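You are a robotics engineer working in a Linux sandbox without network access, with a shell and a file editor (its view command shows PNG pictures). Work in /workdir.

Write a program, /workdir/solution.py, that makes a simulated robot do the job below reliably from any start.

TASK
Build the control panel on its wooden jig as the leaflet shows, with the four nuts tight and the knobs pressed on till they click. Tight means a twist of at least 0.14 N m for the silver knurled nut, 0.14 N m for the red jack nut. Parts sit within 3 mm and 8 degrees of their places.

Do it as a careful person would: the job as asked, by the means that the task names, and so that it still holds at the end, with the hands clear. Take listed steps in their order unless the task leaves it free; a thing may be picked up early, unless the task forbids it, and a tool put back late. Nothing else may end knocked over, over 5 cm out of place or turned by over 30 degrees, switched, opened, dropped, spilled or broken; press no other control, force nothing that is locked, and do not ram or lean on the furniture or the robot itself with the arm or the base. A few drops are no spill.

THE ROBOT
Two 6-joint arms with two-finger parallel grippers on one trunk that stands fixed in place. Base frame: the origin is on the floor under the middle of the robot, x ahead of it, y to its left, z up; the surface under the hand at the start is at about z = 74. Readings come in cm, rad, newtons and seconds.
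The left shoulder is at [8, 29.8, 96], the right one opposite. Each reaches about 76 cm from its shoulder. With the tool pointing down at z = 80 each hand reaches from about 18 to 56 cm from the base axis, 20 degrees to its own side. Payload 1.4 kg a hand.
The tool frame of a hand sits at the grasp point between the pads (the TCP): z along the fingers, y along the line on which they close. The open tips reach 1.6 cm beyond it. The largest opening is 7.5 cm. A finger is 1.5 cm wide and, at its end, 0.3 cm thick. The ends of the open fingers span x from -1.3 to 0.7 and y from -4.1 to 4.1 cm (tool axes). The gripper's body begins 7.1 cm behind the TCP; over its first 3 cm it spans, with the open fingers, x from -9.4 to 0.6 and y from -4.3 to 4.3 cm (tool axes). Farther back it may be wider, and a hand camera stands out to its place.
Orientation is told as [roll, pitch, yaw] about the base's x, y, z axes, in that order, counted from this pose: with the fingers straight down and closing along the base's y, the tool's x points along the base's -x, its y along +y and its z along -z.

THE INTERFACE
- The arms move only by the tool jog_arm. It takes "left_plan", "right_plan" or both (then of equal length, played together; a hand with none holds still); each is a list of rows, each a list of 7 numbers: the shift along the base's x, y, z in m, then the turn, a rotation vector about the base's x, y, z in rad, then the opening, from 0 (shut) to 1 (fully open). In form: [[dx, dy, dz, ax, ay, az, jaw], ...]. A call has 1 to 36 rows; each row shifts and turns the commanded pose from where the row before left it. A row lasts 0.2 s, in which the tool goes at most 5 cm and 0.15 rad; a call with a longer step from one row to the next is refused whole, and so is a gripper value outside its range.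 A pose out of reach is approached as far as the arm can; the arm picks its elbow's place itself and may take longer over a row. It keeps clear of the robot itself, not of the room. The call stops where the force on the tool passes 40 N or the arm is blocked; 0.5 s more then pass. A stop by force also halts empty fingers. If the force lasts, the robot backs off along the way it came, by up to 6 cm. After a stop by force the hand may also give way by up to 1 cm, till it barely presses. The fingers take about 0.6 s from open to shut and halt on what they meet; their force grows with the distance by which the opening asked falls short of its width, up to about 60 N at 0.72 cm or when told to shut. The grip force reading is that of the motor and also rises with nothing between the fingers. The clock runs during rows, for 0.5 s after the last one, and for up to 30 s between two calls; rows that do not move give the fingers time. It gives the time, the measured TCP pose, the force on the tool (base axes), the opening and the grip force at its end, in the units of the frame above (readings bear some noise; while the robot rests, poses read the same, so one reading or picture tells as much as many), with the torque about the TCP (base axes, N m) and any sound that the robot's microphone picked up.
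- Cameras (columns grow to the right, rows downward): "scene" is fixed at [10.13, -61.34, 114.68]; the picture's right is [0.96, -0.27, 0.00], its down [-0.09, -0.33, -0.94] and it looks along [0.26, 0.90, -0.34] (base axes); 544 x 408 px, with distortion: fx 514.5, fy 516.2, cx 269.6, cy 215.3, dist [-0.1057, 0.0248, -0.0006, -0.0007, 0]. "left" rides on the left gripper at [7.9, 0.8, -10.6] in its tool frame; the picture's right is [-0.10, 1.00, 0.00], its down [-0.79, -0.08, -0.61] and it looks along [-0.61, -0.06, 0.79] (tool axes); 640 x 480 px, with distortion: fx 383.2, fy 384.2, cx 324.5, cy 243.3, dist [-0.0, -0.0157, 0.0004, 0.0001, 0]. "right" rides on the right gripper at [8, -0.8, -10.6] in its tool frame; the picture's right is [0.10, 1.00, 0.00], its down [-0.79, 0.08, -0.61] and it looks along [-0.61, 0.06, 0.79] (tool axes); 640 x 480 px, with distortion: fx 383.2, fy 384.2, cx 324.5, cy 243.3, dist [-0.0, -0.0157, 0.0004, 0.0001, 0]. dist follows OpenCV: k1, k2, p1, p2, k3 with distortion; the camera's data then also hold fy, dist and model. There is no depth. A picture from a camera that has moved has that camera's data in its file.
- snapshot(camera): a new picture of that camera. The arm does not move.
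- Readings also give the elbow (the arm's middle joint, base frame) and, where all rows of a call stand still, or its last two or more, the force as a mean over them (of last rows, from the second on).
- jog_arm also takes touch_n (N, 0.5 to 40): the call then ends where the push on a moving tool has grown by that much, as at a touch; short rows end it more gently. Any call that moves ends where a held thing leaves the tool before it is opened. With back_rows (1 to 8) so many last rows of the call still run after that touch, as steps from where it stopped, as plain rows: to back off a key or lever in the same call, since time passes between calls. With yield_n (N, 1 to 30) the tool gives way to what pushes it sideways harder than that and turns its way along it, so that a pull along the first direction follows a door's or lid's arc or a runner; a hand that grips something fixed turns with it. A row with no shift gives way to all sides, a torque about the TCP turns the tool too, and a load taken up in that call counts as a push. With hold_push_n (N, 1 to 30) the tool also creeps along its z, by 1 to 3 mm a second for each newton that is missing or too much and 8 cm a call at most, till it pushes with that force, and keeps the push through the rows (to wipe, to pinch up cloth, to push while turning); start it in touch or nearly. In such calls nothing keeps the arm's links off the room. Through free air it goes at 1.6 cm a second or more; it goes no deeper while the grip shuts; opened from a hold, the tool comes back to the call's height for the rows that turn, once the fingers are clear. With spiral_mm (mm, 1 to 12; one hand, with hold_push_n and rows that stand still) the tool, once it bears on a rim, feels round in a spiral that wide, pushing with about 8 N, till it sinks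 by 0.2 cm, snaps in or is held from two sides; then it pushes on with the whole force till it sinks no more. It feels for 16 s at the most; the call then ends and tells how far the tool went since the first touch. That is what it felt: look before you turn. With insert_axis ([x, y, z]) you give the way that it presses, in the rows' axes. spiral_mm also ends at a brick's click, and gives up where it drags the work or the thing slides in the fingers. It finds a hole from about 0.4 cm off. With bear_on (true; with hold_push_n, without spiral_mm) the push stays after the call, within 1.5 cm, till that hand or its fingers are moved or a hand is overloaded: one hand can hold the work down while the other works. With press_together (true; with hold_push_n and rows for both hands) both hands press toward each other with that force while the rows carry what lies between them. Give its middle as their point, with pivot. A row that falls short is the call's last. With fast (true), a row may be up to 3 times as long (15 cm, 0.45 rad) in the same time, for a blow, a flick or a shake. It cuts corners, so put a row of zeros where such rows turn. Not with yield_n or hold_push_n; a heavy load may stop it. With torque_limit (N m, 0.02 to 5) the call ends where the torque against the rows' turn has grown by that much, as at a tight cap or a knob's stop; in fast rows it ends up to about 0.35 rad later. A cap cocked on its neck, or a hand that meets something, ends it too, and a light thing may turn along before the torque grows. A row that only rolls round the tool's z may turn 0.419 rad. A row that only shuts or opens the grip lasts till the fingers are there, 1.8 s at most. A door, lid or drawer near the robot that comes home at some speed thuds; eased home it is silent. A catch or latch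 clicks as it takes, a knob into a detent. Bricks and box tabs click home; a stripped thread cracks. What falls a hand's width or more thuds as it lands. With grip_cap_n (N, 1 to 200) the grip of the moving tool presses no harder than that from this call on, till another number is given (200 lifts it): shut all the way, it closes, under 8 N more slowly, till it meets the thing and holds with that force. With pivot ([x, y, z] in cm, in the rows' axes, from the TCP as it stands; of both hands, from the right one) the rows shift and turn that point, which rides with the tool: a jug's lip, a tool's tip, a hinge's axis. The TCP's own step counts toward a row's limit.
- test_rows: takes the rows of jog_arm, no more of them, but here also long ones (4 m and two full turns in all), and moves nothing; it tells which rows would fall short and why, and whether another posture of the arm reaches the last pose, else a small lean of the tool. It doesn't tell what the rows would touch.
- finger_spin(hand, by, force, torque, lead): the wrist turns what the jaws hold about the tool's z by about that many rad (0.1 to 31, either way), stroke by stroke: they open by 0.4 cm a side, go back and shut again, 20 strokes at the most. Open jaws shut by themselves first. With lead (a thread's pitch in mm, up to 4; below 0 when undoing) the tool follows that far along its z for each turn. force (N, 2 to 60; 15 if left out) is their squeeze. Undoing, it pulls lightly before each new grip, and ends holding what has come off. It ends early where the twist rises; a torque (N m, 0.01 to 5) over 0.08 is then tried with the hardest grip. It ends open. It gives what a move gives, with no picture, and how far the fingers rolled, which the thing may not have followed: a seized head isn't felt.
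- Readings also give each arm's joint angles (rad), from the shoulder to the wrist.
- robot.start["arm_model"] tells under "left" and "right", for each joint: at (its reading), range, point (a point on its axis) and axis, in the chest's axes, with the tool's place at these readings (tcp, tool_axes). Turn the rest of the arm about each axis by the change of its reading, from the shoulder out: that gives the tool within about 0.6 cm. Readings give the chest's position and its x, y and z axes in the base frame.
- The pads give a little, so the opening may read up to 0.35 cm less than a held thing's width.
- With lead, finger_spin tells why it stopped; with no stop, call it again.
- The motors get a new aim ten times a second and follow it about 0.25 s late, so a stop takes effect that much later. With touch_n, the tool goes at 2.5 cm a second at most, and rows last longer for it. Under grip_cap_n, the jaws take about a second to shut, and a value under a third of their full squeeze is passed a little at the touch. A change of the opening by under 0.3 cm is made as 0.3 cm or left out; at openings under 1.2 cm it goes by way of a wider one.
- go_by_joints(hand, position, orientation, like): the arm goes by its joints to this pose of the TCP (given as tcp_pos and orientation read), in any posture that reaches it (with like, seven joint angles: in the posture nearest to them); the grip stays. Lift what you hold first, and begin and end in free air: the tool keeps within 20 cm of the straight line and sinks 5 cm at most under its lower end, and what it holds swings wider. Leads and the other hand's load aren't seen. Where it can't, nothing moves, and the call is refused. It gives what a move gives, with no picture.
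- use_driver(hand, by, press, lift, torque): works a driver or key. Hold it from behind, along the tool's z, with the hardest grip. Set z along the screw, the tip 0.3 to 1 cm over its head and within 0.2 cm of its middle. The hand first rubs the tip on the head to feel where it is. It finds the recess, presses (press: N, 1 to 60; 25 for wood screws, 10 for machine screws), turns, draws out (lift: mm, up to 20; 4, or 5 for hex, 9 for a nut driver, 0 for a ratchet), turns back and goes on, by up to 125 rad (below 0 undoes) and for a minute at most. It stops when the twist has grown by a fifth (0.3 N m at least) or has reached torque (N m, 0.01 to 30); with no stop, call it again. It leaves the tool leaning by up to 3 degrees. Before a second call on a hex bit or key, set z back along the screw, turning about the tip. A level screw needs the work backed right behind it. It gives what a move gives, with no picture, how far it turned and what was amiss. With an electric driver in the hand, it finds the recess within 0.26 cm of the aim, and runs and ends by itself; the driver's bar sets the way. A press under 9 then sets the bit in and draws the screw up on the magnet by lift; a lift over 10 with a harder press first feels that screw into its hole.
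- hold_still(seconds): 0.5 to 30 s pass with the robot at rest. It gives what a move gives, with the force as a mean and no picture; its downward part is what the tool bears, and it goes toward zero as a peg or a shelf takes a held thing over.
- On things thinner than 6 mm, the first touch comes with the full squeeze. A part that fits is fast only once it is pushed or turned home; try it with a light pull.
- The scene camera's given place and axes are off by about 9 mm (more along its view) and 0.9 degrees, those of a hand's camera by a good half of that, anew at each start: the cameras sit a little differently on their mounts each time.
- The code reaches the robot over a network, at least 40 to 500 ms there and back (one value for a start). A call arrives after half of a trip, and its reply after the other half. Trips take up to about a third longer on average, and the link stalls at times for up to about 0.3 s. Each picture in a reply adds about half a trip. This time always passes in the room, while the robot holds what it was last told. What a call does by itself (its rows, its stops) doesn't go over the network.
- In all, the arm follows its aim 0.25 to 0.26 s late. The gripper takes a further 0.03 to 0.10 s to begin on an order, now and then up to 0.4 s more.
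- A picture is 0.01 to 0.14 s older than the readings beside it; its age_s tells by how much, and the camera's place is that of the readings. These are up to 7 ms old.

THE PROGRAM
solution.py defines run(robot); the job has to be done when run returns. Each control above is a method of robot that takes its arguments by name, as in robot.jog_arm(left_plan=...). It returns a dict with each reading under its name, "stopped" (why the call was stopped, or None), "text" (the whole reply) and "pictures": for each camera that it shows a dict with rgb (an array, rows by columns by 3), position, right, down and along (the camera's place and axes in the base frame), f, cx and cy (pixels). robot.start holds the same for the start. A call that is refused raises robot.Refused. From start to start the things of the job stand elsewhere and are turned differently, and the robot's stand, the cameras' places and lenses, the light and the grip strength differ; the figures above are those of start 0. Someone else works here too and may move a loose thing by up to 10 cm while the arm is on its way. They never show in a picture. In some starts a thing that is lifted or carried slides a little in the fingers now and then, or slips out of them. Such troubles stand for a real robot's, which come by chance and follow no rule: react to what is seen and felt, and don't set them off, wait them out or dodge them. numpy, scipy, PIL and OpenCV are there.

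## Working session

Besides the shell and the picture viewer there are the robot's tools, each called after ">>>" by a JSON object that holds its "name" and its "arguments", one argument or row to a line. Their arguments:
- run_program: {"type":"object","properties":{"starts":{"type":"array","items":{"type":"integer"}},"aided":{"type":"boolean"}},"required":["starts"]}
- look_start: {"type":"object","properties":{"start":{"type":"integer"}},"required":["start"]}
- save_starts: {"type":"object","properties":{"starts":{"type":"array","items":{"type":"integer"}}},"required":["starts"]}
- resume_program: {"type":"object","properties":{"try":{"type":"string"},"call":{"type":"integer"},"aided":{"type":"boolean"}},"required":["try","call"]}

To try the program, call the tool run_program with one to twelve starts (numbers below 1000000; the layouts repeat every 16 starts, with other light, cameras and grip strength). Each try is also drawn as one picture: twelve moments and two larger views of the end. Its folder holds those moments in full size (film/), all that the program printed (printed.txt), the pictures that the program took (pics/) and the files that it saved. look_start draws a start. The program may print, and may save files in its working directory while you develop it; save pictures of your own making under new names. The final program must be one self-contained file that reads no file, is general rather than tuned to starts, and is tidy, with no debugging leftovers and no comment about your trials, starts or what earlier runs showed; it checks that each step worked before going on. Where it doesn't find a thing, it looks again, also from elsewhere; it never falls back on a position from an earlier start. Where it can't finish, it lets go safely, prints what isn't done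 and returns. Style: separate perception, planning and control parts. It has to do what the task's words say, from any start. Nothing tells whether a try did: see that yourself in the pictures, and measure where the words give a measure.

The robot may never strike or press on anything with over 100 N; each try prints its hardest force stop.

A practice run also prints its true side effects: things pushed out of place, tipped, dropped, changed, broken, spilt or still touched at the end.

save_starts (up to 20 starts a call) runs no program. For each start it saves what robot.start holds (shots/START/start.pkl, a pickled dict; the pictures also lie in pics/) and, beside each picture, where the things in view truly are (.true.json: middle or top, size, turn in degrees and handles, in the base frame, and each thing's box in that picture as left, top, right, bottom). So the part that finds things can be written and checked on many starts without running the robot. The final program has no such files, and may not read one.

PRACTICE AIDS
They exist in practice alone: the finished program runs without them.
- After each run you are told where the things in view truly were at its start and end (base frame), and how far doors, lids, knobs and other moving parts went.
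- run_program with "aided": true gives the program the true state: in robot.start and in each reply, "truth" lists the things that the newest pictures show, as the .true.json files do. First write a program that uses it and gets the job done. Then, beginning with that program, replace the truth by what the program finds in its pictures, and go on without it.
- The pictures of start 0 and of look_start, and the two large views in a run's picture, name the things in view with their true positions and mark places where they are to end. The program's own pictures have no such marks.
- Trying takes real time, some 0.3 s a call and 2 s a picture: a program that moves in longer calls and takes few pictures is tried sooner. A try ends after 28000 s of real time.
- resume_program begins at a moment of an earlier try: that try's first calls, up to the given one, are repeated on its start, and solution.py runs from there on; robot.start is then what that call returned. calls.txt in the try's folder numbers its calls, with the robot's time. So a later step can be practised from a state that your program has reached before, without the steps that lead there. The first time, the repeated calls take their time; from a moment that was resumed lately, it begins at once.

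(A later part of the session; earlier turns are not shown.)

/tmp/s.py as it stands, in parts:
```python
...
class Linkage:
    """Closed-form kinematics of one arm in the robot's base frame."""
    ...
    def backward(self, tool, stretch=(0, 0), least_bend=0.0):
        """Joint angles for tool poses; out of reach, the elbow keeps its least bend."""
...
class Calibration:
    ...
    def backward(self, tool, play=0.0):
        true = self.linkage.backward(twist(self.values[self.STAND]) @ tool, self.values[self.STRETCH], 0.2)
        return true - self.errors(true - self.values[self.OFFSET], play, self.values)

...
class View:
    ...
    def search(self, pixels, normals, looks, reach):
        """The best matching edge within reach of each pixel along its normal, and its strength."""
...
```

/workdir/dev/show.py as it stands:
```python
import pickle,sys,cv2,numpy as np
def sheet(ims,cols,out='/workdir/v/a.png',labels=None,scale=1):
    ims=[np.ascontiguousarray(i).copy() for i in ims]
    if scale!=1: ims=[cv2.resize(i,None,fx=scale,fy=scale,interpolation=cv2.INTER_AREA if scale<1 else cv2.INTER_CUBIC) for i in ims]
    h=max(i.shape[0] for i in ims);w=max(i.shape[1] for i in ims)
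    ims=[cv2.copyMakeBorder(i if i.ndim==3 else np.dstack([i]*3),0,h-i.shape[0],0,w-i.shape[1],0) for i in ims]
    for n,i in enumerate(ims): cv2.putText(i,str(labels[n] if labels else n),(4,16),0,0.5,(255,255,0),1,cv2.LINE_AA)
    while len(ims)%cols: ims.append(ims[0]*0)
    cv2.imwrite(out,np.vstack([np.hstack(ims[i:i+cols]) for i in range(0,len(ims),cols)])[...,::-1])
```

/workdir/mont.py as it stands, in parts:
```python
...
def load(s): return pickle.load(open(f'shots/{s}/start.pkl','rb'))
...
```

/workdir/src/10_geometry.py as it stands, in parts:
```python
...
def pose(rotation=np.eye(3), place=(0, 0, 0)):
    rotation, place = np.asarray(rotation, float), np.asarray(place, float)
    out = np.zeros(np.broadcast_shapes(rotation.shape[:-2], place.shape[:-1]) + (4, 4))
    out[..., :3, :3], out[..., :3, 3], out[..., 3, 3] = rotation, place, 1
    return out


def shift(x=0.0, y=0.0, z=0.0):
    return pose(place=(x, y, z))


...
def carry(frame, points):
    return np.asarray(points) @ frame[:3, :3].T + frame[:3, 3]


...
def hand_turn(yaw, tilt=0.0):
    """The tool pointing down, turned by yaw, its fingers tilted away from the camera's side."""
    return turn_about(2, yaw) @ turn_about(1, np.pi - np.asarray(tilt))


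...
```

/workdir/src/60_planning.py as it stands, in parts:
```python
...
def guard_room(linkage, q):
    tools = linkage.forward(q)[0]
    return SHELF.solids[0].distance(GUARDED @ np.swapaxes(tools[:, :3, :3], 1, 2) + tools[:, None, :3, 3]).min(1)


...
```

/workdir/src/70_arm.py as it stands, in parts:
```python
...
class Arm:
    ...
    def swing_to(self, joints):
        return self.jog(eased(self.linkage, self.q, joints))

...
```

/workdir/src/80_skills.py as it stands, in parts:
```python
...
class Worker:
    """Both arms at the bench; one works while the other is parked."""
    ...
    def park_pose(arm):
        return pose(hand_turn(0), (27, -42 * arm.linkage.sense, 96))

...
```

>>> {"name": "run_program", "arguments": {
  "starts": [123],
  "aided": true
}}

```text
start 123: the program ran to its end; ended at 258 s after 113 calls; force stops 0; side effects: none; picture: runs/027_start123/film.png
truly, at the start (base frame, cm): large volume potentiometer middle [45.3, 1.7, 75.8], turned -101.0 degrees; large volume potentiometer middle [27.7, 5.2, 75.8], turned 166.0 degrees; blue tone potentiometer middle [35.4, 2.3, 75.8], turned 124.0 degrees; black jack socket middle [37.2, 7.7, 75.0], turned -98.0 degrees; tapered control panel middle [24.6, -10.2, 75.1], turned -94.0 degrees; silver knurled nut middle [42.2, -22.6, 74.4], turned -146.0 degrees; silver knurled nut middle [41.5, -12.4, 74.4], turned -39.0 degrees; red jack nut middle [25.5, -16.9, 74.4], turned 146.0 degrees; black skirted knob middle [34.3, -28.6, 74.9], turned 142.0 degrees; black skirted knob middle [24.0, -24.6, 74.9], turned -109.0 degrees; black skirted knob middle [44.1, -32.5, 74.9], turned -117.0 degrees; steel pole piece middle [31.0, -38.0, 75.8], turned -90.0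 degrees; steel pole piece middle [35.0, -38.0, 75.8], turned -90.0 degrees; steel pole piece middle [39.0, -38.0, 75.8], turned -90.0 degrees; steel pole piece middle [31.0, -42.0, 75.8], turned -90.0 degrees; steel pole piece middle [35.0, -42.0, 75.8], turned -90.0 degrees
truly, at the end (base frame, cm): large volume potentiometer middle [45.3, 1.7, 75.8], turned -101.0 degrees; large volume potentiometer middle [33.4, -3.4, 77.7], turned -90.0 degrees; blue tone potentiometer middle [35.4, 2.3, 75.8], turned 124.0 degrees; black jack socket middle [37.2, 7.7, 75.0], turned -98.0 degrees; tapered control panel middle [24.6, -10.2, 75.1], turned -94.0 degrees; silver knurled nut middle [42.2, -22.6, 74.4], turned -146.0 degrees; silver knurled nut middle [41.5, -12.4, 74.4], turned -39.0 degrees; red jack nut middle [25.5, -16.9, 74.4], turned 146.0 degrees; black skirted knob middle [34.3, -28.6, 74.9], turned 142.0 degrees; black skirted knob middle [24.0, -24.6, 74.9], turned -109.0 degrees; black skirted knob middle [44.1, -32.5, 74.9], turned -117.0 degrees; steel pole piece middle [27.0, -38.0, 75.8], turned -90.0 degrees; steel pole piece middle [27.0, -42.0, 75.8], turned -90.0 degrees; steel pole piece middle [31.0, -38.0, 75.8], turned -90.0 degrees; steel pole piece middle [31.0, -42.0, 75.8], turned -90.0 degrees; steel pole piece middle [35.0, -38.0, 75.8], turned -90.0 degrees
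```

```bash
cd /workdir; grep -v '^left\|^right\|^chest' runs/027_start123/log.txt | cut -c1-200 | awk -F'[][]' '$2>=24' | head -130
```

```text
[25]  sent left 36 (0.16 0.05 0.04)(-0 -0 0) (0.76 0.69 1.54 0.84 1.41 1.97) aimq (0.76 0.69 1.54 0.84 1.40 1.96)
[26]  sent left 1 (0.09 0.05 0.01)(-0 -0 0) (0.76 0.69 1.53 0.84 1.41 1.96) aimq (0.76 0.69 1.53 0.84 1.40 1.96)
[28]  sent left 28 (-0.02 -0.03 0.01)(0 -0 -0) (-0.45 0.02 1.88 1.22 1.58 -0.46) aimq (-0.45 0.02 1.88 1.23 1.58 -0.46)
[29]  sent right 10 (-0.00 0.02 0.00)(-0 0 -0) (0.29 0.02 1.89 1.24 1.56 0.29) aimq (0.29 0.01 1.89 1.24 1.57 0.29)
[31]  sent right 5 (0.08 -0.03 -0.22)(-0 0 -0) (0.66 0.08 1.81 1.22 1.60 0.65) aimq (0.65 0.08 1.81 1.21 1.60 0.65)
[33]  sent right 5 (0.04 -0.00 -0.18)(-0 1 -0) (0.79 0.34 1.49 1.21 1.67 0.78) aimq (0.79 0.34 1.50 1.20 1.68 0.79)
[36]  sent right 16 (-0.03 0.12 -0.08)(0 0 0) (0.23 -0.29 2.62 0.38 1.16 -0.70) aimq (0.22 -0.28 2.62 0.38 1.15 -0.71)
[38]  sent right 18 (-0.01 -0.02 -0.03)(0 0 0) (0.37 0.59 1.68 1.13 1.01 -1.95) aimq (0.37 0.59 1.68 1.14 1.01 -1.96)
[40]  sent right 13 (-0.02 0.05 -0.01)(-0 -0 0) (0.81 0.25 2.22 0.67 1.74 -1.81) aimq (0.81 0.26 2.22 0.66 1.75 -1.80)
[42]  sent right 36 (0.09 -0.03 0.07)(-0 0 -0) (0.76 0.11 2.27 0.52 1.93 0.88) aimq (0.76 0.11 2.26 0.53 1.93 0.88)
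[43]  sent right 2 (0.13 -0.05 0.04)(-0 0 -1) (0.75 0.11 2.26 0.52 1.93 0.89) aimq (0.75 0.11 2.26 0.53 1.93 0.90)
[45]  sent right 20 (0.11 -0.05 0.04)(-0 0 -0) (0.28 0.35 2.09 0.71 1.42 1.70) aimq (0.28 0.35 2.09 0.72 1.42 1.70)
[47]  sent right 15 (0.05 -0.01 -0.05)(0 0 0) (1.00 0.61 1.61 1.15 2.16 1.95) aimq (1.00 0.61 1.61 1.15 2.16 1.95)
[49]  sent right 26 (0.02 0.03 -0.01)(0 0 0) (0.67 0.16 2.36 0.15 1.49 -0.14) aimq (0.67 0.16 2.36 0.14 1.49 -0.15)
[51]  sent right 13 (-0.01 -0.02 0.04)(-0 0 -0) (0.45 0.34 2.13 0.53 1.00 -1.22) aimq (0.45 0.33 2.13 0.52 1.00 -1.22)
[52] STEP 0 cpu 4
[53]  sent right 34 (0.11 0.12 -0.01)(-0 0 -0) (-0.18 -0.02 2.39 0.97 1.50 0.53) aimq (-0.18 -0.02 2.39 0.97 1.51 0.53)
[55]  sent right 11 (0.01 0.04 -0.07)(-0 -0 1) (0.03 0.47 1.78 1.12 1.59 0.05) aimq (0.03 0.47 1.77 1.12 1.59 0.04)
[57]  sent right 7 (0.01 0.15 -0.10)(-0 0 0) (0.03 0.97 0.91 1.48 1.59 0.04) aimq (0.02 0.97 0.92 1.47 1.59 0.03)
[59]  sent right 7 (-0.07 0.17 0.02)(-0 0 0) (0.34 0.91 1.00 1.36 1.59 0.00) aimq (0.34 0.90 1.02 1.35 1.59 -0.00)
[61]  sent right 6 (-0.13 0.05 -0.06)(-0 0 0) (0.48 0.57 1.61 1.18 1.59 -0.04) aimq (0.48 0.56 1.62 1.17 1.60 -0.04)
[63]  sent right 7 (-0.06 -0.06 0.01)(0 0 -0) (0.70 0.19 2.15 1.02 1.55 0.17) aimq (0.70 0.19 2.15 1.01 1.55 0.18)
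[65]  sent right 7 (-0.01 0.00 0.05)(0 -0 -0) (0.97 0.50 1.70 1.13 1.50 0.45) aimq (0.97 0.51 1.69 1.13 1.50 0.45)
[67]  sent right 8 (-0.01 0.11 -0.03)(-0 -0 0) (0.76 0.87 1.09 1.39 1.57 0.08) aimq (0.76 0.87 1.09 1.40 1.57 0.08)
[69]  sent right 6 (0.03 0.11 -0.08)(-0 0 0) (0.60 1.07 0.67 1.44 1.58 -0.08) aimq (0.60 1.07 0.69 1.43 1.58 -0.08)
[71]  sent right 31 (-0.00 0.01 0.05)(0 0 0) (1.39 0.54 1.64 0.98 1.76 -1.57) aimq (1.39 0.54 1.64 0.98 1.76 -1.57)
[73]  sent right 36 (-0.03 0.11 -0.08)(0 -0 -0) (-0.40 0.04 1.87 1.26 1.60 -0.45) aimq (-0.40 0.04 1.87 1.26 1.60 -0.45)
[74]  sent right 4 (-0.04 0.08 -0.06)(0 0 -0) (-0.44 0.03 1.87 1.27 1.60 -0.43) aimq (-0.44 0.03 1.87 1.26 1.59 -0.43)
[75]  sent left 22 (0.10 -0.06 0.02)(-0 -0 0) (0.56 1.06 0.70 1.46 1.58 -0.17) aimq (0.56 1.08 0.67 1.48 1.58 -0.17)
[77]  sent left 7 (-0.12 -0.03 0.04)(-0 0 0) (0.71 0.74 1.31 1.27 1.57 -0.02) aimq (0.71 0.73 1.32 1.26 1.56 -0.02)
[79]  sent left 9 (-0.17 -0.12 -0.00)(0 0 -0) (1.14 1.05 0.85 1.41 1.57 -0.10) aimq (1.14 1.03 0.87 1.39 1.57 -0.11)
[81]  sent left 28 (0.14 -0.13 0.01)(0 -0 -0) (1.20 0.90 1.11 1.29 1.16 -2.01) aimq (1.20 0.90 1.11 1.29 1.16 -2.01)
[83]  sent left 36 (0.00 -0.10 0.13)(0 0 0) (-0.36 0.06 1.85 1.22 1.56 -0.54) aimq (-0.36 0.06 1.84 1.22 1.56 -0.54)
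[84]  sent left 7 (0.03 -0.01 0.03)(0 0 -0) (-0.44 0.02 1.88 1.22 1.58 -0.46) aimq (-0.44 0.02 1.88 1.22 1.58 -0.46)
[85]  sent right 17 (0.04 0.07 -0.01)(0 -0 -0) (0.73 0.45 1.94 0.97 1.57 0.04) aimq (0.73 0.45 1.93 0.97 1.57 0.04)
[87] TEXT right hand out of reach, approached as far as the arm can: row 8 (row 8: the arm would meet the robot's body; short by 0.5 cm and 0.017 rad)
[87]  sent right 11 (-1.54 1.62 -0.53)(1 -0 -5) (0.15 0.09 2.42 0.86 1.58 0.07) aimq (0.04 0.03 2.49 0.85 1.58 0.06)
[87] time: 196.2
[87] ['stopped', 'text', 'time', 'left_tcp_pos', 'left_orientation', 'left_contact_force', 'left_wrist_torque', 'left_opening', 'left_finger_force', 'left_joint angles', 'left_elbow', 'right_tcp_pos',
[87]     (24.8 -13.2 83.6) (0.72 0.45 1.93 0.97 1.57 0.04) (4.88)
[87]     (24.9 -13.9 83.7) (0.70 0.43 1.95 0.97 1.57 0.04) (5.05)
[87]     (24.9 -15.3 83.8) (0.65 0.41 1.99 0.96 1.57 0.04) (5.32)
[87]     (24.8 -17.8 84.0) (0.57 0.35 2.06 0.95 1.58 0.04) (5.50)
[87]     (24.1 -21.1 84.1) (0.45 0.28 2.16 0.92 1.58 0.05) (5.19)
[87]     (22.7 -24.4 84.1) (0.32 0.20 2.26 0.90 1.58 0.05) (4.26)
[87]     (21.0 -26.8 84.0) (0.20 0.13 2.36 0.88 1.58 0.05) (2.99)
[87]     (19.6 -28.3 83.8) (0.12 0.07 2.43 0.86 1.58 0.06) (1.86)
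[87]     (18.7 -29.0 83.7) (0.07 0.04 2.47 0.86 1.58 0.06) (1.17)
[87]     (18.2 -29.3 83.6) (0.05 0.03 2.49 0.85 1.58 0.06) (0.75)
[87]     (18.2 -29.4 83.6) (0.04 0.03 2.49 0.85 1.58 0.06) (0.73)
[89]  sent right 36 (1.20 -1.73 -1.01)(1 0 -5) (1.07 0.91 1.06 1.36 1.19 -2.02) aimq (1.09 0.84 1.19 1.31 1.19 -1.91)
[90]  sent right 5 (1.45 -1.42 -1.07)(1 1 -4) (1.10 0.92 1.04 1.36 1.18 -2.05) aimq (1.12 0.87 1.15 1.32 1.17 -1.97)
[91] survey pla(-8 -0) sil(9 -13) sil(8 -2) sil(-16 16) kno(-9 -15) kno(1 -19) kno(11 -22) jac(5 18) vol(-6 15) ton(2 12) vol(13 12)
[91] pick volume potentiometer (-5.5 14.7 -2.5) left cost 0.8 yaw -94 tilt 0 out(0.0 0.0 4.5)
[92]  sent right 36 (-1.81 1.24 -0.33)(1 0 -4) (-0.29 0.05 1.90 1.24 1.59 -0.41) aimq (-0.38 0.02 1.94 1.23 1.58 -0.42)
[93]  sent right 6 (-1.73 1.52 -0.38)(1 0 -4) (-0.34 0.02 1.93 1.24 1.61 -0.33) aimq (-0.44 -0.02 1.98 1.23 1.59 -0.36)
[94]  sent left 23 (0.10 -0.08 -0.03)(0 0 -0) (0.95 0.53 1.85 0.75 1.56 -0.70) aimq (0.96 0.53 1.85 0.75 1.56 -0.71)
[95]  again 0.77 (0.01 0.05 0.01) jig 1 err(0.1 -0.0 0.0)0
[95] pick volume potentiometer (-5.5 14.6 -2.5) left cost 0.8 yaw -94 tilt 0 out(0.0 0.0 4.5)
[96]  sent left 2 (-0.08 -0.10 -0.01)(0 -0 -0) (0.96 0.53 1.85 0.75 1.56 -0.71) aimq (0.96 0.53 1.85 0.75 1.56 -0.71)
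[97]  again 0.82 (-0.02 -0.04 0.01) jig 1 err(0.0 0.0 0.0)0
[98]  sent left 4 (-0.11 -0.05 -0.11)(-0 -0 -0) (0.96 0.61 1.89 0.62 1.56 -0.71) aimq (0.96 0.62 1.89 0.62 1.56 -0.71)
[99]  sent left 1 (-0.04 -0.12 -0.01)(-0 -0 -0) (0.96 0.61 1.90 0.61 1.56 -0.71) aimq (0.96 0.62 1.89 0.62 1.56 -0.71)
[100]  sent left 2 (-0.08 -0.03 -0.07)(-0 -0 -0) (0.95 0.63 1.90 0.60 1.56 -0.71) aimq (0.95 0.64 1.89 0.60 1.56 -0.71)
[100]  down (0.01 -0.08 0.03) F(-0 1 1) M0.03 o3.60
[101] TEXT left_mean force: [-0.42, 0.16, 0.46] | right_mean force: [0.47, -0.29, -0.14]
[101]  sent left 1 (-0.09 -0.00 -0.02)(-0 -0 0) (0.96 0.63 1.90 0.60 1.56 -0.71) aimq (0.95 0.64 1.89 0.60 1.56 -0.71)
[101]  shut F(-1 -0 0) M-0.01 o2.25
[102]  sent left 5 (-0.08 -0.03 0.15)(-0 -0 0) (0.95 0.54 1.85 0.75 1.57 -0.71) aimq (0.95 0.53 1.85 0.75 1.56 -0.71)
[103]  held 0.70/0.88 (0.04 0.01 0.03)(-0 0 1) jig 1 (0.01 -0.00 0.00) err(0.1 0.0 0.0)1
[104]  sent left 25 (-0.04 -0.01 0.01)(0 0 0) (0.80 0.87 1.27 1.00 1.57 0.93) aimq (0.80 0.87 1.27 1.00 1.58 0.94)
[105]  sent left 2 (0.02 0.02 -0.02)(0 -0 0) (0.81 0.88 1.30 0.95 1.58 0.94) aimq (0.81 0.88 1.29 0.95 1.58 0.94)
[106]  held 0.75/0.86 (0.00 -0.02 0.02)(0 -1 -1) jig 1 (-0.05 0.05 -0.05) err(0.0 0.0 0.0)0
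[107]  sent left 1 (0.02 0.01 -0.08)(0 -0 0) (0.80 0.89 1.29 0.95 1.57 0.94) aimq (0.80 0.90 1.28 0.96 1.57 0.95)
[108]  sent left 1 (-0.01 -0.03 -0.09)(0 -0 0) (0.80 0.89 1.29 0.95 1.57 0.94) aimq (0.80 0.90 1.28 0.96 1.56 0.95)
[109]  sent left 1 (-0.03 -0.05 -0.04)(-0 -0 0) (0.80 0.90 1.28 0.96 1.57 0.95) aimq (0.79 0.90 1.28 0.96 1.56 0.95)
[110]  sent left 1 (-0.05 -0.07 -0.03)(-0 -0 0) (0.80 0.90 1.27 0.96 1.57 0.95) aimq (0.79 0.90 1.28 0.96 1.56 0.95)
[111]  sent left 4 (0.04 -0.01 -0.15)(-0 -0 -0) (0.80 0.91 1.30 0.93 1.56 0.95) aimq (0.79 0.91 1.30 0.93 1.56 0.95)
[111]   load z-0.70 (-0.08 0.02 0.11)(-0 0 0) F(1 -1 0) M0.02 o2.25
[112] TEXT left_mean force: [0.46, -0.08, 0.4] | right_mean force: [0.49, 0.11, 0.04]
[112]  sent left 1 (0.06 0.01 -0.09)(-0 -0 -0) (0.80 0.91 1.30 0.93 1.56 0.95) aimq (0.79 0.91 1.30 0.93 1.56 0.95)
[113]  sent left 4 (0.09 -0.10 0.08)(0 -0 0) (0.79 0.86 1.27 1.01 1.56 0.95) aimq (0.79 0.86 1.26 1.02 1.56 0.95)
```

```bash
cd /workdir; ls -t dev | head -60; grep -l test_rows dev/*.py *.py 2>/dev/null
```

```text
__pycache__
sol_ck.py
trace_.py
cal.py
show.sh
o0.txt
o1.txt
c2.py
e5.py
c1.py
h1.py
rep.py
p4.py
sol_dev.py
e4.py
e3.py
e2.py
p3.py
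e1.py
build.sh
harness.py
p2.py
ed.py
p1.py
d5.py
d4.py
d3b.py
d3.py
rows.pkl
d2.py
d1.py
fake.py
g2.py
g1.py
s5.py
s4.py
s3.py
s2.py
s1.py
r1.py
t5.py
ck_e.pkl
exp.py
ck_d.pkl
ck_c.pkl
ck_b.pkl
ck_a.pkl
t4.py
lib.py
t2.py
t3.py
fing2.py
fing1.py
plate1.py
part2.py
part1.py
kin3.py
kin2.py
fits.pkl
jig3.py
```

```bash
cd /workdir; cat dev/lib.py | head -60; grep -rl test_rows . --include=*.py | head; cat dev/g1.py | head -40
```

```text
import glob,sys,pickle,time,os
sys.path.insert(0,'/workdir/dev')
from show import sheet
for _f in sorted(glob.glob('/workdir/src/[0-9]*.py')): exec(compile(open(_f).read(),_f,'exec'))
np.set_printoptions(precision=3,suppress=True,linewidth=200)
def draw(v,pts,scale=1,col=(0,255,0),im=None,r=1):
    if im is None: im=cv2.resize(v.rgb.clip(0,255).astype(np.uint8),None,fx=scale,fy=scale,interpolation=cv2.INTER_CUBIC)
    for u in v.pixels(pts).reshape(-1,2):
        if abs(u).max()<2000: cv2.circle(im,tuple(np.round(((u+.5)*scale-.5)*16).astype(int)),int(r*12),col,-1,cv2.LINE_AA,4)
    return im
exec(compile(open('/workdir/dev/harness.py').read(),'harness.py','exec'))
./runs/016_start15/solution.py
./runs/015_start15/solution.py
./runs/003_start1/solution.py
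from lib import *
G=pickle.load(open(glob.glob('/workdir/runs/016*/guard.pkl')[0],'rb'));R={}
for z,y,yaw,tilt,xs,ok,t in G:
    m=re.search(r"row (\d+): the arm would meet the robot's body; short by ([\d.]+) cm",t)
    if m: R[z,y,yaw,tilt]=xs[int(m[1])-1]+float(m[2])
    else:
        m=re.search(r"short: row ([\d, ]+)\(",t);rows=[int(k)-1 for k in m[1].replace(',',' ').split()] if m else []
        bad=[r for r in rows if ok[r]];R[z,y,yaw,tilt]=-(xs[bad[0]]+.6) if bad else np.nan
if __name__=='__main__':
  for z,y in sorted({k[:2] for k in R}):
    print(z,y,list(range(-135,61,15)))
    for tilt in sorted({k[3] for k in R if k[:2]==(z,y)}): print(f'{tilt:4d}',' '.join(f'{R.get((z,y,yaw,tilt),np.nan):5.1f}' for yaw in range(-135,61,15)))
```

```bash
cd /workdir; cat > solution.py <<'E'
import sys; sys.path.insert(0,'/workdir/dev')
from lib import *
def run(robot):
    w=Worker(robot)
    for arm in w.arms: arm.swing_to(arm.linkage.backward(w.park_pose(arm)))
    out=[];rng=np.random.default_rng(1)
    for arm in w.arms:
        s=arm.linkage.sense
        arm.swing_to(arm.linkage.backward(pose(hand_turn(0),(36,-26*s,90))))
        n=0
        while n<(450 if s>0 else 150):
            y,z,yaw,tilt=-s*rng.uniform(8,42),rng.uniform(76,96),rng.uniform(-2.2,2.2),rng.uniform(-.4,.7)
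            xs=np.linspace(31,14,35);Ts=np.array([pose(hand_turn(yaw,tilt),(x,y,z)) for x in xs]);q=arm.linkage.backward(Ts)
            ok=((q>JOINT_LOW+.02)&(q<JOINT_HIGH-.02)).all(1)
            if not ok[:12].all(): continue
            n+=1
            P=np.concatenate([arm.aim[None],Ts]);sw=Rotation.from_matrix(P[1:,:3,:3]@np.swapaxes(P[:-1,:3,:3],1,2)).as_rotvec()
            rows=np.c_[np.diff(P[:,:3,3],axis=0)/100,sw,np.full(35,1.0)]
            try: t=robot.test_rows(**{arm.side+'_plan':rows.tolist()})['text']
            except robot.Refused as e: t='REF '+str(e)
            out.append((arm.side,Ts,ok,t))
        arm.swing_to(arm.linkage.backward(w.park_pose(arm)))
    pickle.dump(out,open('guard.pkl','wb'))
E
```

```text
(no output)
```

>>> {"name": "run_program", "arguments": {
  "starts": [123],
  "aided": true
}}

```text
start 123: the program ran to its end; ended at 51 s after 606 calls; force stops 0; side effects: none; picture: runs/028_start123/film.png
truly, at the start (base frame, cm): large volume potentiometer middle [45.3, 1.7, 75.8], turned -101.0 degrees; large volume potentiometer middle [27.7, 5.2, 75.8], turned 166.0 degrees; blue tone potentiometer middle [35.4, 2.3, 75.8], turned 124.0 degrees; black jack socket middle [37.2, 7.7, 75.0], turned -98.0 degrees; tapered control panel middle [24.6, -10.2, 75.1], turned -94.0 degrees; silver knurled nut middle [42.2, -22.6, 74.4], turned -146.0 degrees; silver knurled nut middle [41.5, -12.4, 74.4], turned -39.0 degrees; red jack nut middle [25.5, -16.9, 74.4], turned 146.0 degrees; black skirted knob middle [34.3, -28.6, 74.9], turned 142.0 degrees; black skirted knob middle [24.0, -24.6, 74.9], turned -109.0 degrees; black skirted knob middle [44.1, -32.5, 74.9], turned -117.0 degrees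; steel pole piece middle [31.0, -38.0, 75.8], turned -90.0 degrees; steel pole piece middle [35.0, -38.0, 75.8], turned -90.0 degrees; steel pole piece middle [39.0, -38.0, 75.8], turned -90.0 degrees; steel pole piece middle [31.0, -42.0, 75.8], turned -90.0 degrees; steel pole piece middle [35.0, -42.0, 75.8], turned -90.0 degrees
truly, at the end (base frame, cm): large volume potentiometer middle [45.3, 1.7, 75.8], turned -101.0 degrees; large volume potentiometer middle [27.7, 5.2, 75.8], turned 166.0 degrees; blue tone potentiometer middle [35.4, 2.3, 75.8], turned 124.0 degrees; black jack socket middle [37.2, 7.7, 75.0], turned -98.0 degrees; tapered control panel middle [24.6, -10.2, 75.1], turned -94.0 degrees; silver knurled nut middle [42.2, -22.6, 74.4], turned -146.0 degrees; silver knurled nut middle [41.5, -12.4, 74.4], turned -39.0 degrees; red jack nut middle [25.5, -16.9, 74.4], turned 146.0 degrees; black skirted knob middle [34.3, -28.6, 74.9], turned 142.0 degrees; black skirted knob middle [24.0, -24.6, 74.9], turned -109.0 degrees; black skirted knob middle [44.1, -32.5, 74.9], turned -117.0 degrees; steel pole piece middle [27.0, -42.0, 75.8], turned -90.0 degrees; steel pole piece middle [31.0, -42.0, 75.8], turned -90.0 degrees; steel pole piece middle [27.0, -38.0, 75.8], turned -90.0 degrees; steel pole piece middle [31.0, -38.0, 75.8], turned -90.0 degrees; steel pole piece middle [35.0, -42.0, 75.8], turned -90.0 degrees
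```

```bash
cd /workdir; cat > dev/g3.py <<'E'
from lib import *
G=pickle.load(open('/workdir/runs/028_start123/guard.pkl','rb'))
import collections
print(collections.Counter(re.sub(r'[\d.]+','#',re.sub(r'row [\d, ]+','row #',t))[:230] for *_,t in G).most_common(8))
L={s:Linkage(s,[0,0,96]) for s in('left','right')}
D=[]
for side,Ts,ok,t in G:
    m=re.search(r"row (\d+): the arm would meet the robot's body; short by ([\d.]+) cm",t)
    if m and int(m[1])>1:
        k=int(m[1])-1;T=shift(x=float(m[2]))@Ts[k]
        q=L[side].backward(T[None]);D.append((side,T,guard_room(L[side],q)[0],q[0]))
pickle.dump(D,open('/workdir/dev/guardD.pkl','wb'))
print(len(D),np.histogram([d[2] for d in D],[-3,-1,-.5,-.3,0,.3,.6,1,2,4,20]))
for side,T,r,q in sorted(D,key=lambda d:-d[2])[:60]:
    cam=carry(T,[8,0,-10.7]);print(side[0],T[:3,3].round(1),'room %.1f'%r,'cam',cam.round(1),'q',q.round(2))
E
cd dev; python g3.py
```

```text
[("right hand would fall short: row #(row #: the arm would meet the robot's body; short by # cm and # rad; no clear posture reaches the last pose from here)", 306), ("left hand would fall short: row #(row #: the arm would meet the robot's body; short by # cm and # rad; no clear posture reaches the last pose from here)", 109), ('every row is in reach', 107), ("right hand would fall short: row #(row #: the arm would meet the robot's body; short by # cm and # rad; no clear posture reaches the last pose from here; it does with the tool turned by [-#, #, -#] rad about the base axes)", 15), ("right hand would fall short: row #(row #: the arm would meet the robot's body; short by # cm and # rad; no clear posture reaches the last pose from here; it does with the tool turned by [-#, #, #] rad about the base axes)", 13), ("right hand would fall short: row #(row #: the arm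 would meet the robot's body; short by # cm and # rad; no clear posture reaches the last pose from here; it does with the tool turned by [#, #, #] rad about the base axes)", 12), ("left hand would fall short: row #(row #: the arm would meet the robot's body; short by # cm and # rad; no clear posture reaches the last pose from here; it does with the tool turned by [#, #, -#] rad about the base axes)", 5), ("right hand would fall short: row #(row #: the arm would meet the robot's body; short by # cm and # rad; no clear posture reaches the last pose from here; it does with the tool turned by [#, #, -#] rad about the base axes)", 5)]
472 (array([  5,   0,   6, 151, 104,  24,  11,  14,  42, 115]), array([-3. , -1. , -0.5, -0.3,  0. ,  0.3,  0.6,  1. ,  2. ,  4. , 20. ]))
r [ 28.3 -27.3  92. ] room 12.1 cam [ 15.7 -28.7  96.1] q [ 0.13 -0.6   2.55  0.57  1.58  0.01]
r [ 27.9 -28.4  89.5] room 10.3 cam [ 15.5 -30.1  94.3] q [ 0.05 -0.54  2.61  0.51  1.53 -0.07]
r [ 29.4 -32.9  77.2] room 9.2 cam [ 18.7 -33.3  85.2] q [-0.13  0.17  2.59  0.1   1.52 -0.16]
r [ 22.7 -19.6  94.8] room 9.0 cam [ 10.6 -23.2  99.2] q [ 0.66 -0.69  2.46  0.81  1.77  0.31]
r [ 25.6 -39.7  91.8] room 8.5 cam [ 14.7 -33.7  96.8] q [-0.45 -0.55  2.51  0.63  1.6   0.04]
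r [ 29.6 -20.1  78.9] room 8.4 cam [ 18.2 -21.5  85.8] q [0.42 0.1  2.59 0.08 1.69 0.28]
r [ 29.1 -11.6  76.2] room 8.3 cam [19.1 -8.8 84.6] q [0.67 0.41 2.28 0.3  1.77 0.93]
r [ 16.5 -32.2  96. ] room 8.3 cam [ 12.7 -22.4 104.2] q [-0.2  -0.71  2.34  1.37  1.79  0.99]
r [ 16.6 -25.6  95.9] room 8.2 cam [ 11.8 -16.8 104.8] q [ 0.32 -0.64  2.32  1.42  1.77  1.39]
r [ 22.4 -28.7  94.3] room 8.2 cam [ 10.9 -32.8  99.8] q [-0.01 -0.75  2.47  0.94  1.41 -0.31]
r [ 16.8 -26.5  95.9] room 8.2 cam [ 19.7 -35.5 105.3] q [ 0.48 -0.64  2.32  1.43  1.43 -1.4 ]
r [ 22.6 -28.6  93.6] room 8.2 cam [ 12.  -29.4 101.7] q [ 0.08 -0.51  2.36  1.01  1.57  0.01]
l [28.6 16.5 78. ] room 8.2 cam [17.8 17.6 85.8] q [0.55 0.21 2.48 0.17 1.7  0.43]
r [ 26.9 -25.   76.8] room 8.1 cam [ 17.3 -24.7  86.1] q [0.22 0.21 2.56 0.22 1.61 0.24]
r [ 16.6 -24.8  95.7] room 8.0 cam [  4.5 -20.   98.8] q [ 1.11 -0.79  2.44  1.42  2.26  1.46]
r [ 14.3 -25.3  95.6] room 8.0 cam [  6.5 -28.6 105.9] q [ 0.48 -0.57  2.32  1.35  1.57  0.08]
l [17.5 29.5 95.6] room 7.9 cam [ 11.1  19.1 101. ] q [ 0.43 -0.71  2.38  1.41  2.08  1.43]
r [ 25.3 -33.3  89.5] room 7.9 cam [ 14.7 -30.8  97.3] q [-0.17 -0.39  2.47  0.75  1.59  0.06]
r [ 23.8 -23.5  91. ] room 7.9 cam [ 11.5 -22.4  96. ] q [ 0.49 -0.63  2.57  0.74  1.85  0.51]
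r [ 30.6 -36.1  78. ] room 7.9 cam [ 19.4 -32.3  84.2] q [-0.23  0.1   2.68 -0.08  1.61  0.09]
l [26.2 28.5 88.8] room 7.8 cam [14.2 32.2 93.4] q [-0.01 -0.62  2.67  0.53  1.41 -0.26]
r [ 16.1 -26.1  95.5] room 7.8 cam [ 16.  -31.4 107.8] q [ 0.87 -0.39  2.3   1.41  1.72 -0.68]
r [ 25.9 -24.8  89.2] room 7.8 cam [ 15.1 -29.1  95.8] q [ 0.24 -0.44  2.53  0.65  1.52 -0.13]
l [30.9 24.9 80.1] room 7.8 cam [19.  28.4 85. ] q [ 0.18 -0.06  2.75 -0.11  1.51 -0.09]
r [ 31.2 -16.2  82.6] room 7.7 cam [ 19.  -20.6  85.7] q [ 0.55 -0.09  2.72 -0.17  1.7   0.16]
r [ 26.2 -28.4  89. ] room 7.7 cam [ 13.8 -24.8  92.3] q [ 0.26 -0.69  2.73  0.51  1.9   0.44]
r [ 18.6 -40.1  95.4] room 7.7 cam [ 10.3 -32.2 102.4] q [-0.66 -0.64  2.37  1.04  1.61  0.09]
r [ 14.8 -26.6  95.3] room 7.6 cam [  9.5 -35.1 104.1] q [ 0.42 -0.75  2.38  1.33  1.45 -0.58]
l [30.6 16.6 78.2] room 7.6 cam [19.  19.9 83.9] q [ 0.54  0.16  2.6  -0.09  1.69  0.23]
l [17.  35.4 95.3] room 7.6 cam [ 16.7  44.7 104.8] q [-0.28 -0.62  2.34  1.45  1.44 -1.82]
r [ 15.4 -36.2  95.2] room 7.5 cam [ 13.2 -39.9 107.9] q [ 0.13 -0.44  2.37  1.41  1.82 -0.88]
r [ 27.3 -22.   76.2] room 7.5 cam [ 18.  -24.4  85.5] q [0.35 0.27 2.52 0.2  1.59 0.1 ]
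r [ 15.9 -33.4  95.2] room 7.5 cam [ 12.1 -23.9 103.8] q [-0.37 -0.71  2.38  1.32  1.73  0.81]
r [ 29.4 -26.6  77.8] room 7.4 cam [ 19.1 -22.2  85.1] q [0.18 0.12 2.62 0.11 1.76 0.56]
l [17.7 25.4 95. ] room 7.4 cam [17.6 38.2 98.8] q [-0.16 -0.58  2.38  1.46  0.94 -1.76]
r [ 27.8 -23.1  78.2] room 7.3 cam [ 17.3 -25.2  86.2] q [0.31 0.1  2.61 0.14 1.6  0.11]
r [ 16.9 -25.1  94.7] room 7.0 cam [ 15.5 -20.2 107.1] q [-0.24 -0.5   2.39  1.37  1.35  1.05]
r [ 17.5 -29.5  94.6] room 7.0 cam [ 14.6 -37.6 104.8] q [ 0.28 -0.57  2.36  1.32  1.52 -0.94]
l [15.2 36.4 94.7] room 7.0 cam [  4.   39.1 101.4] q [-0.8  -0.79  2.43  1.29  1.23 -1.  ]
r [ 31.  -26.7  79.1] room 6.9 cam [ 19.  -30.8  83.3] q [ 0.07 -0.02  2.82 -0.25  1.43 -0.21]
r [ 17.5 -34.9  94.6] room 6.9 cam [ 16.5 -22.4  99.2] q [ 0.04 -0.66  2.42  1.37  2.14  1.52]
l [18.7 26.8 94.5] room 6.8 cam [ 21.9  31.3 106.7] q [ 0.87 -0.57  2.42  1.34  1.79 -1.31]
r [ 17.1 -31.2  94.5] room 6.8 cam [ 16.1 -34.5 107.4] q [ 0.55 -0.31  2.35  1.39  1.82 -0.7 ]
l [15.8 37.3 94.4] room 6.7 cam [ 19.3  27.5 102.8] q [-0.65 -0.63  2.37  1.32  1.81  1.25]
l [29.9 25.7 82.2] room 6.7 cam [18.4 31.4 86. ] q [ 0.08 -0.24  2.81 -0.03  1.35 -0.31]
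r [ 15.7 -37.2  94.4] room 6.7 cam [ 20.4 -29.4 104.2] q [-0.85 -0.6   2.37  1.34  1.67  1.26]
l [18.3 30.9 94.4] room 6.7 cam [16.6 18.5 99. ] q [ 0.36 -0.55  2.38  1.46  2.13  1.84]
l [17.1 28.3 94.4] room 6.7 cam [ 10.7  21.2 103.7] q [ 0.03 -0.63  2.38  1.29  1.68  0.86]
l [30.4 29.1 81. ] room 6.6 cam [18.8 34.6 84.8] q [-0.1  -0.15  2.81 -0.09  1.26 -0.45]
l [24.2 24.8 86.4] room 6.6 cam [14.3 25.7 95.4] q [ 0.27 -0.24  2.49  0.7   1.6   0.17]
r [ 16.2 -26.9  94.3] room 6.6 cam [ 15.2 -31.8 106.7] q [ 0.77 -0.33  2.33  1.37  1.72 -0.58]
r [ 28.9 -29.4  76.4] room 6.5 cam [ 19.6 -23.4  83.8] q [0.06 0.17 2.66 0.04 1.77 0.6 ]
r [ 30.8 -30.9  79.2] room 6.5 cam [ 19.  -35.7  83.2] q [-0.17 -0.03  2.81 -0.19  1.26 -0.46]
r [ 22.4 -18.5  93.2] room 6.4 cam [ 13.9 -28.   97.2] q [ 0.51 -0.72  2.55  0.71  1.38 -0.27]
l [18.5 39.8 94. ] room 6.3 cam [ 12.   30.8 101.4] q [-0.64 -0.61  2.4   1.02  1.67  0.29]
r [ 25.  -32.4  84.3] room 6.3 cam [ 13.4 -32.8  90.9] q [-0.15 -0.41  2.72  0.42  1.49 -0.17]
r [ 16.4 -35.8  93.9] room 6.3 cam [ 19.3 -29.3 105.2] q [-0.94 -0.52  2.39  1.32  1.5   1.05]
l [17.  35.2 93.8] room 6.2 cam [ 21.1  28.2 104.5] q [-0.79 -0.59  2.4   1.33  1.58  1.31]
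r [ 17.8 -33.1  93.9] room 6.2 cam [ 20.4 -21.7 100.3] q [-0.02 -0.56  2.38  1.42  1.99  1.79]
r [ 29.7 -33.6  79.2] room 6.1 cam [ 19.6 -26.5  84.4] q [-0.04 -0.03  2.76 -0.05  1.85  0.5 ]
```

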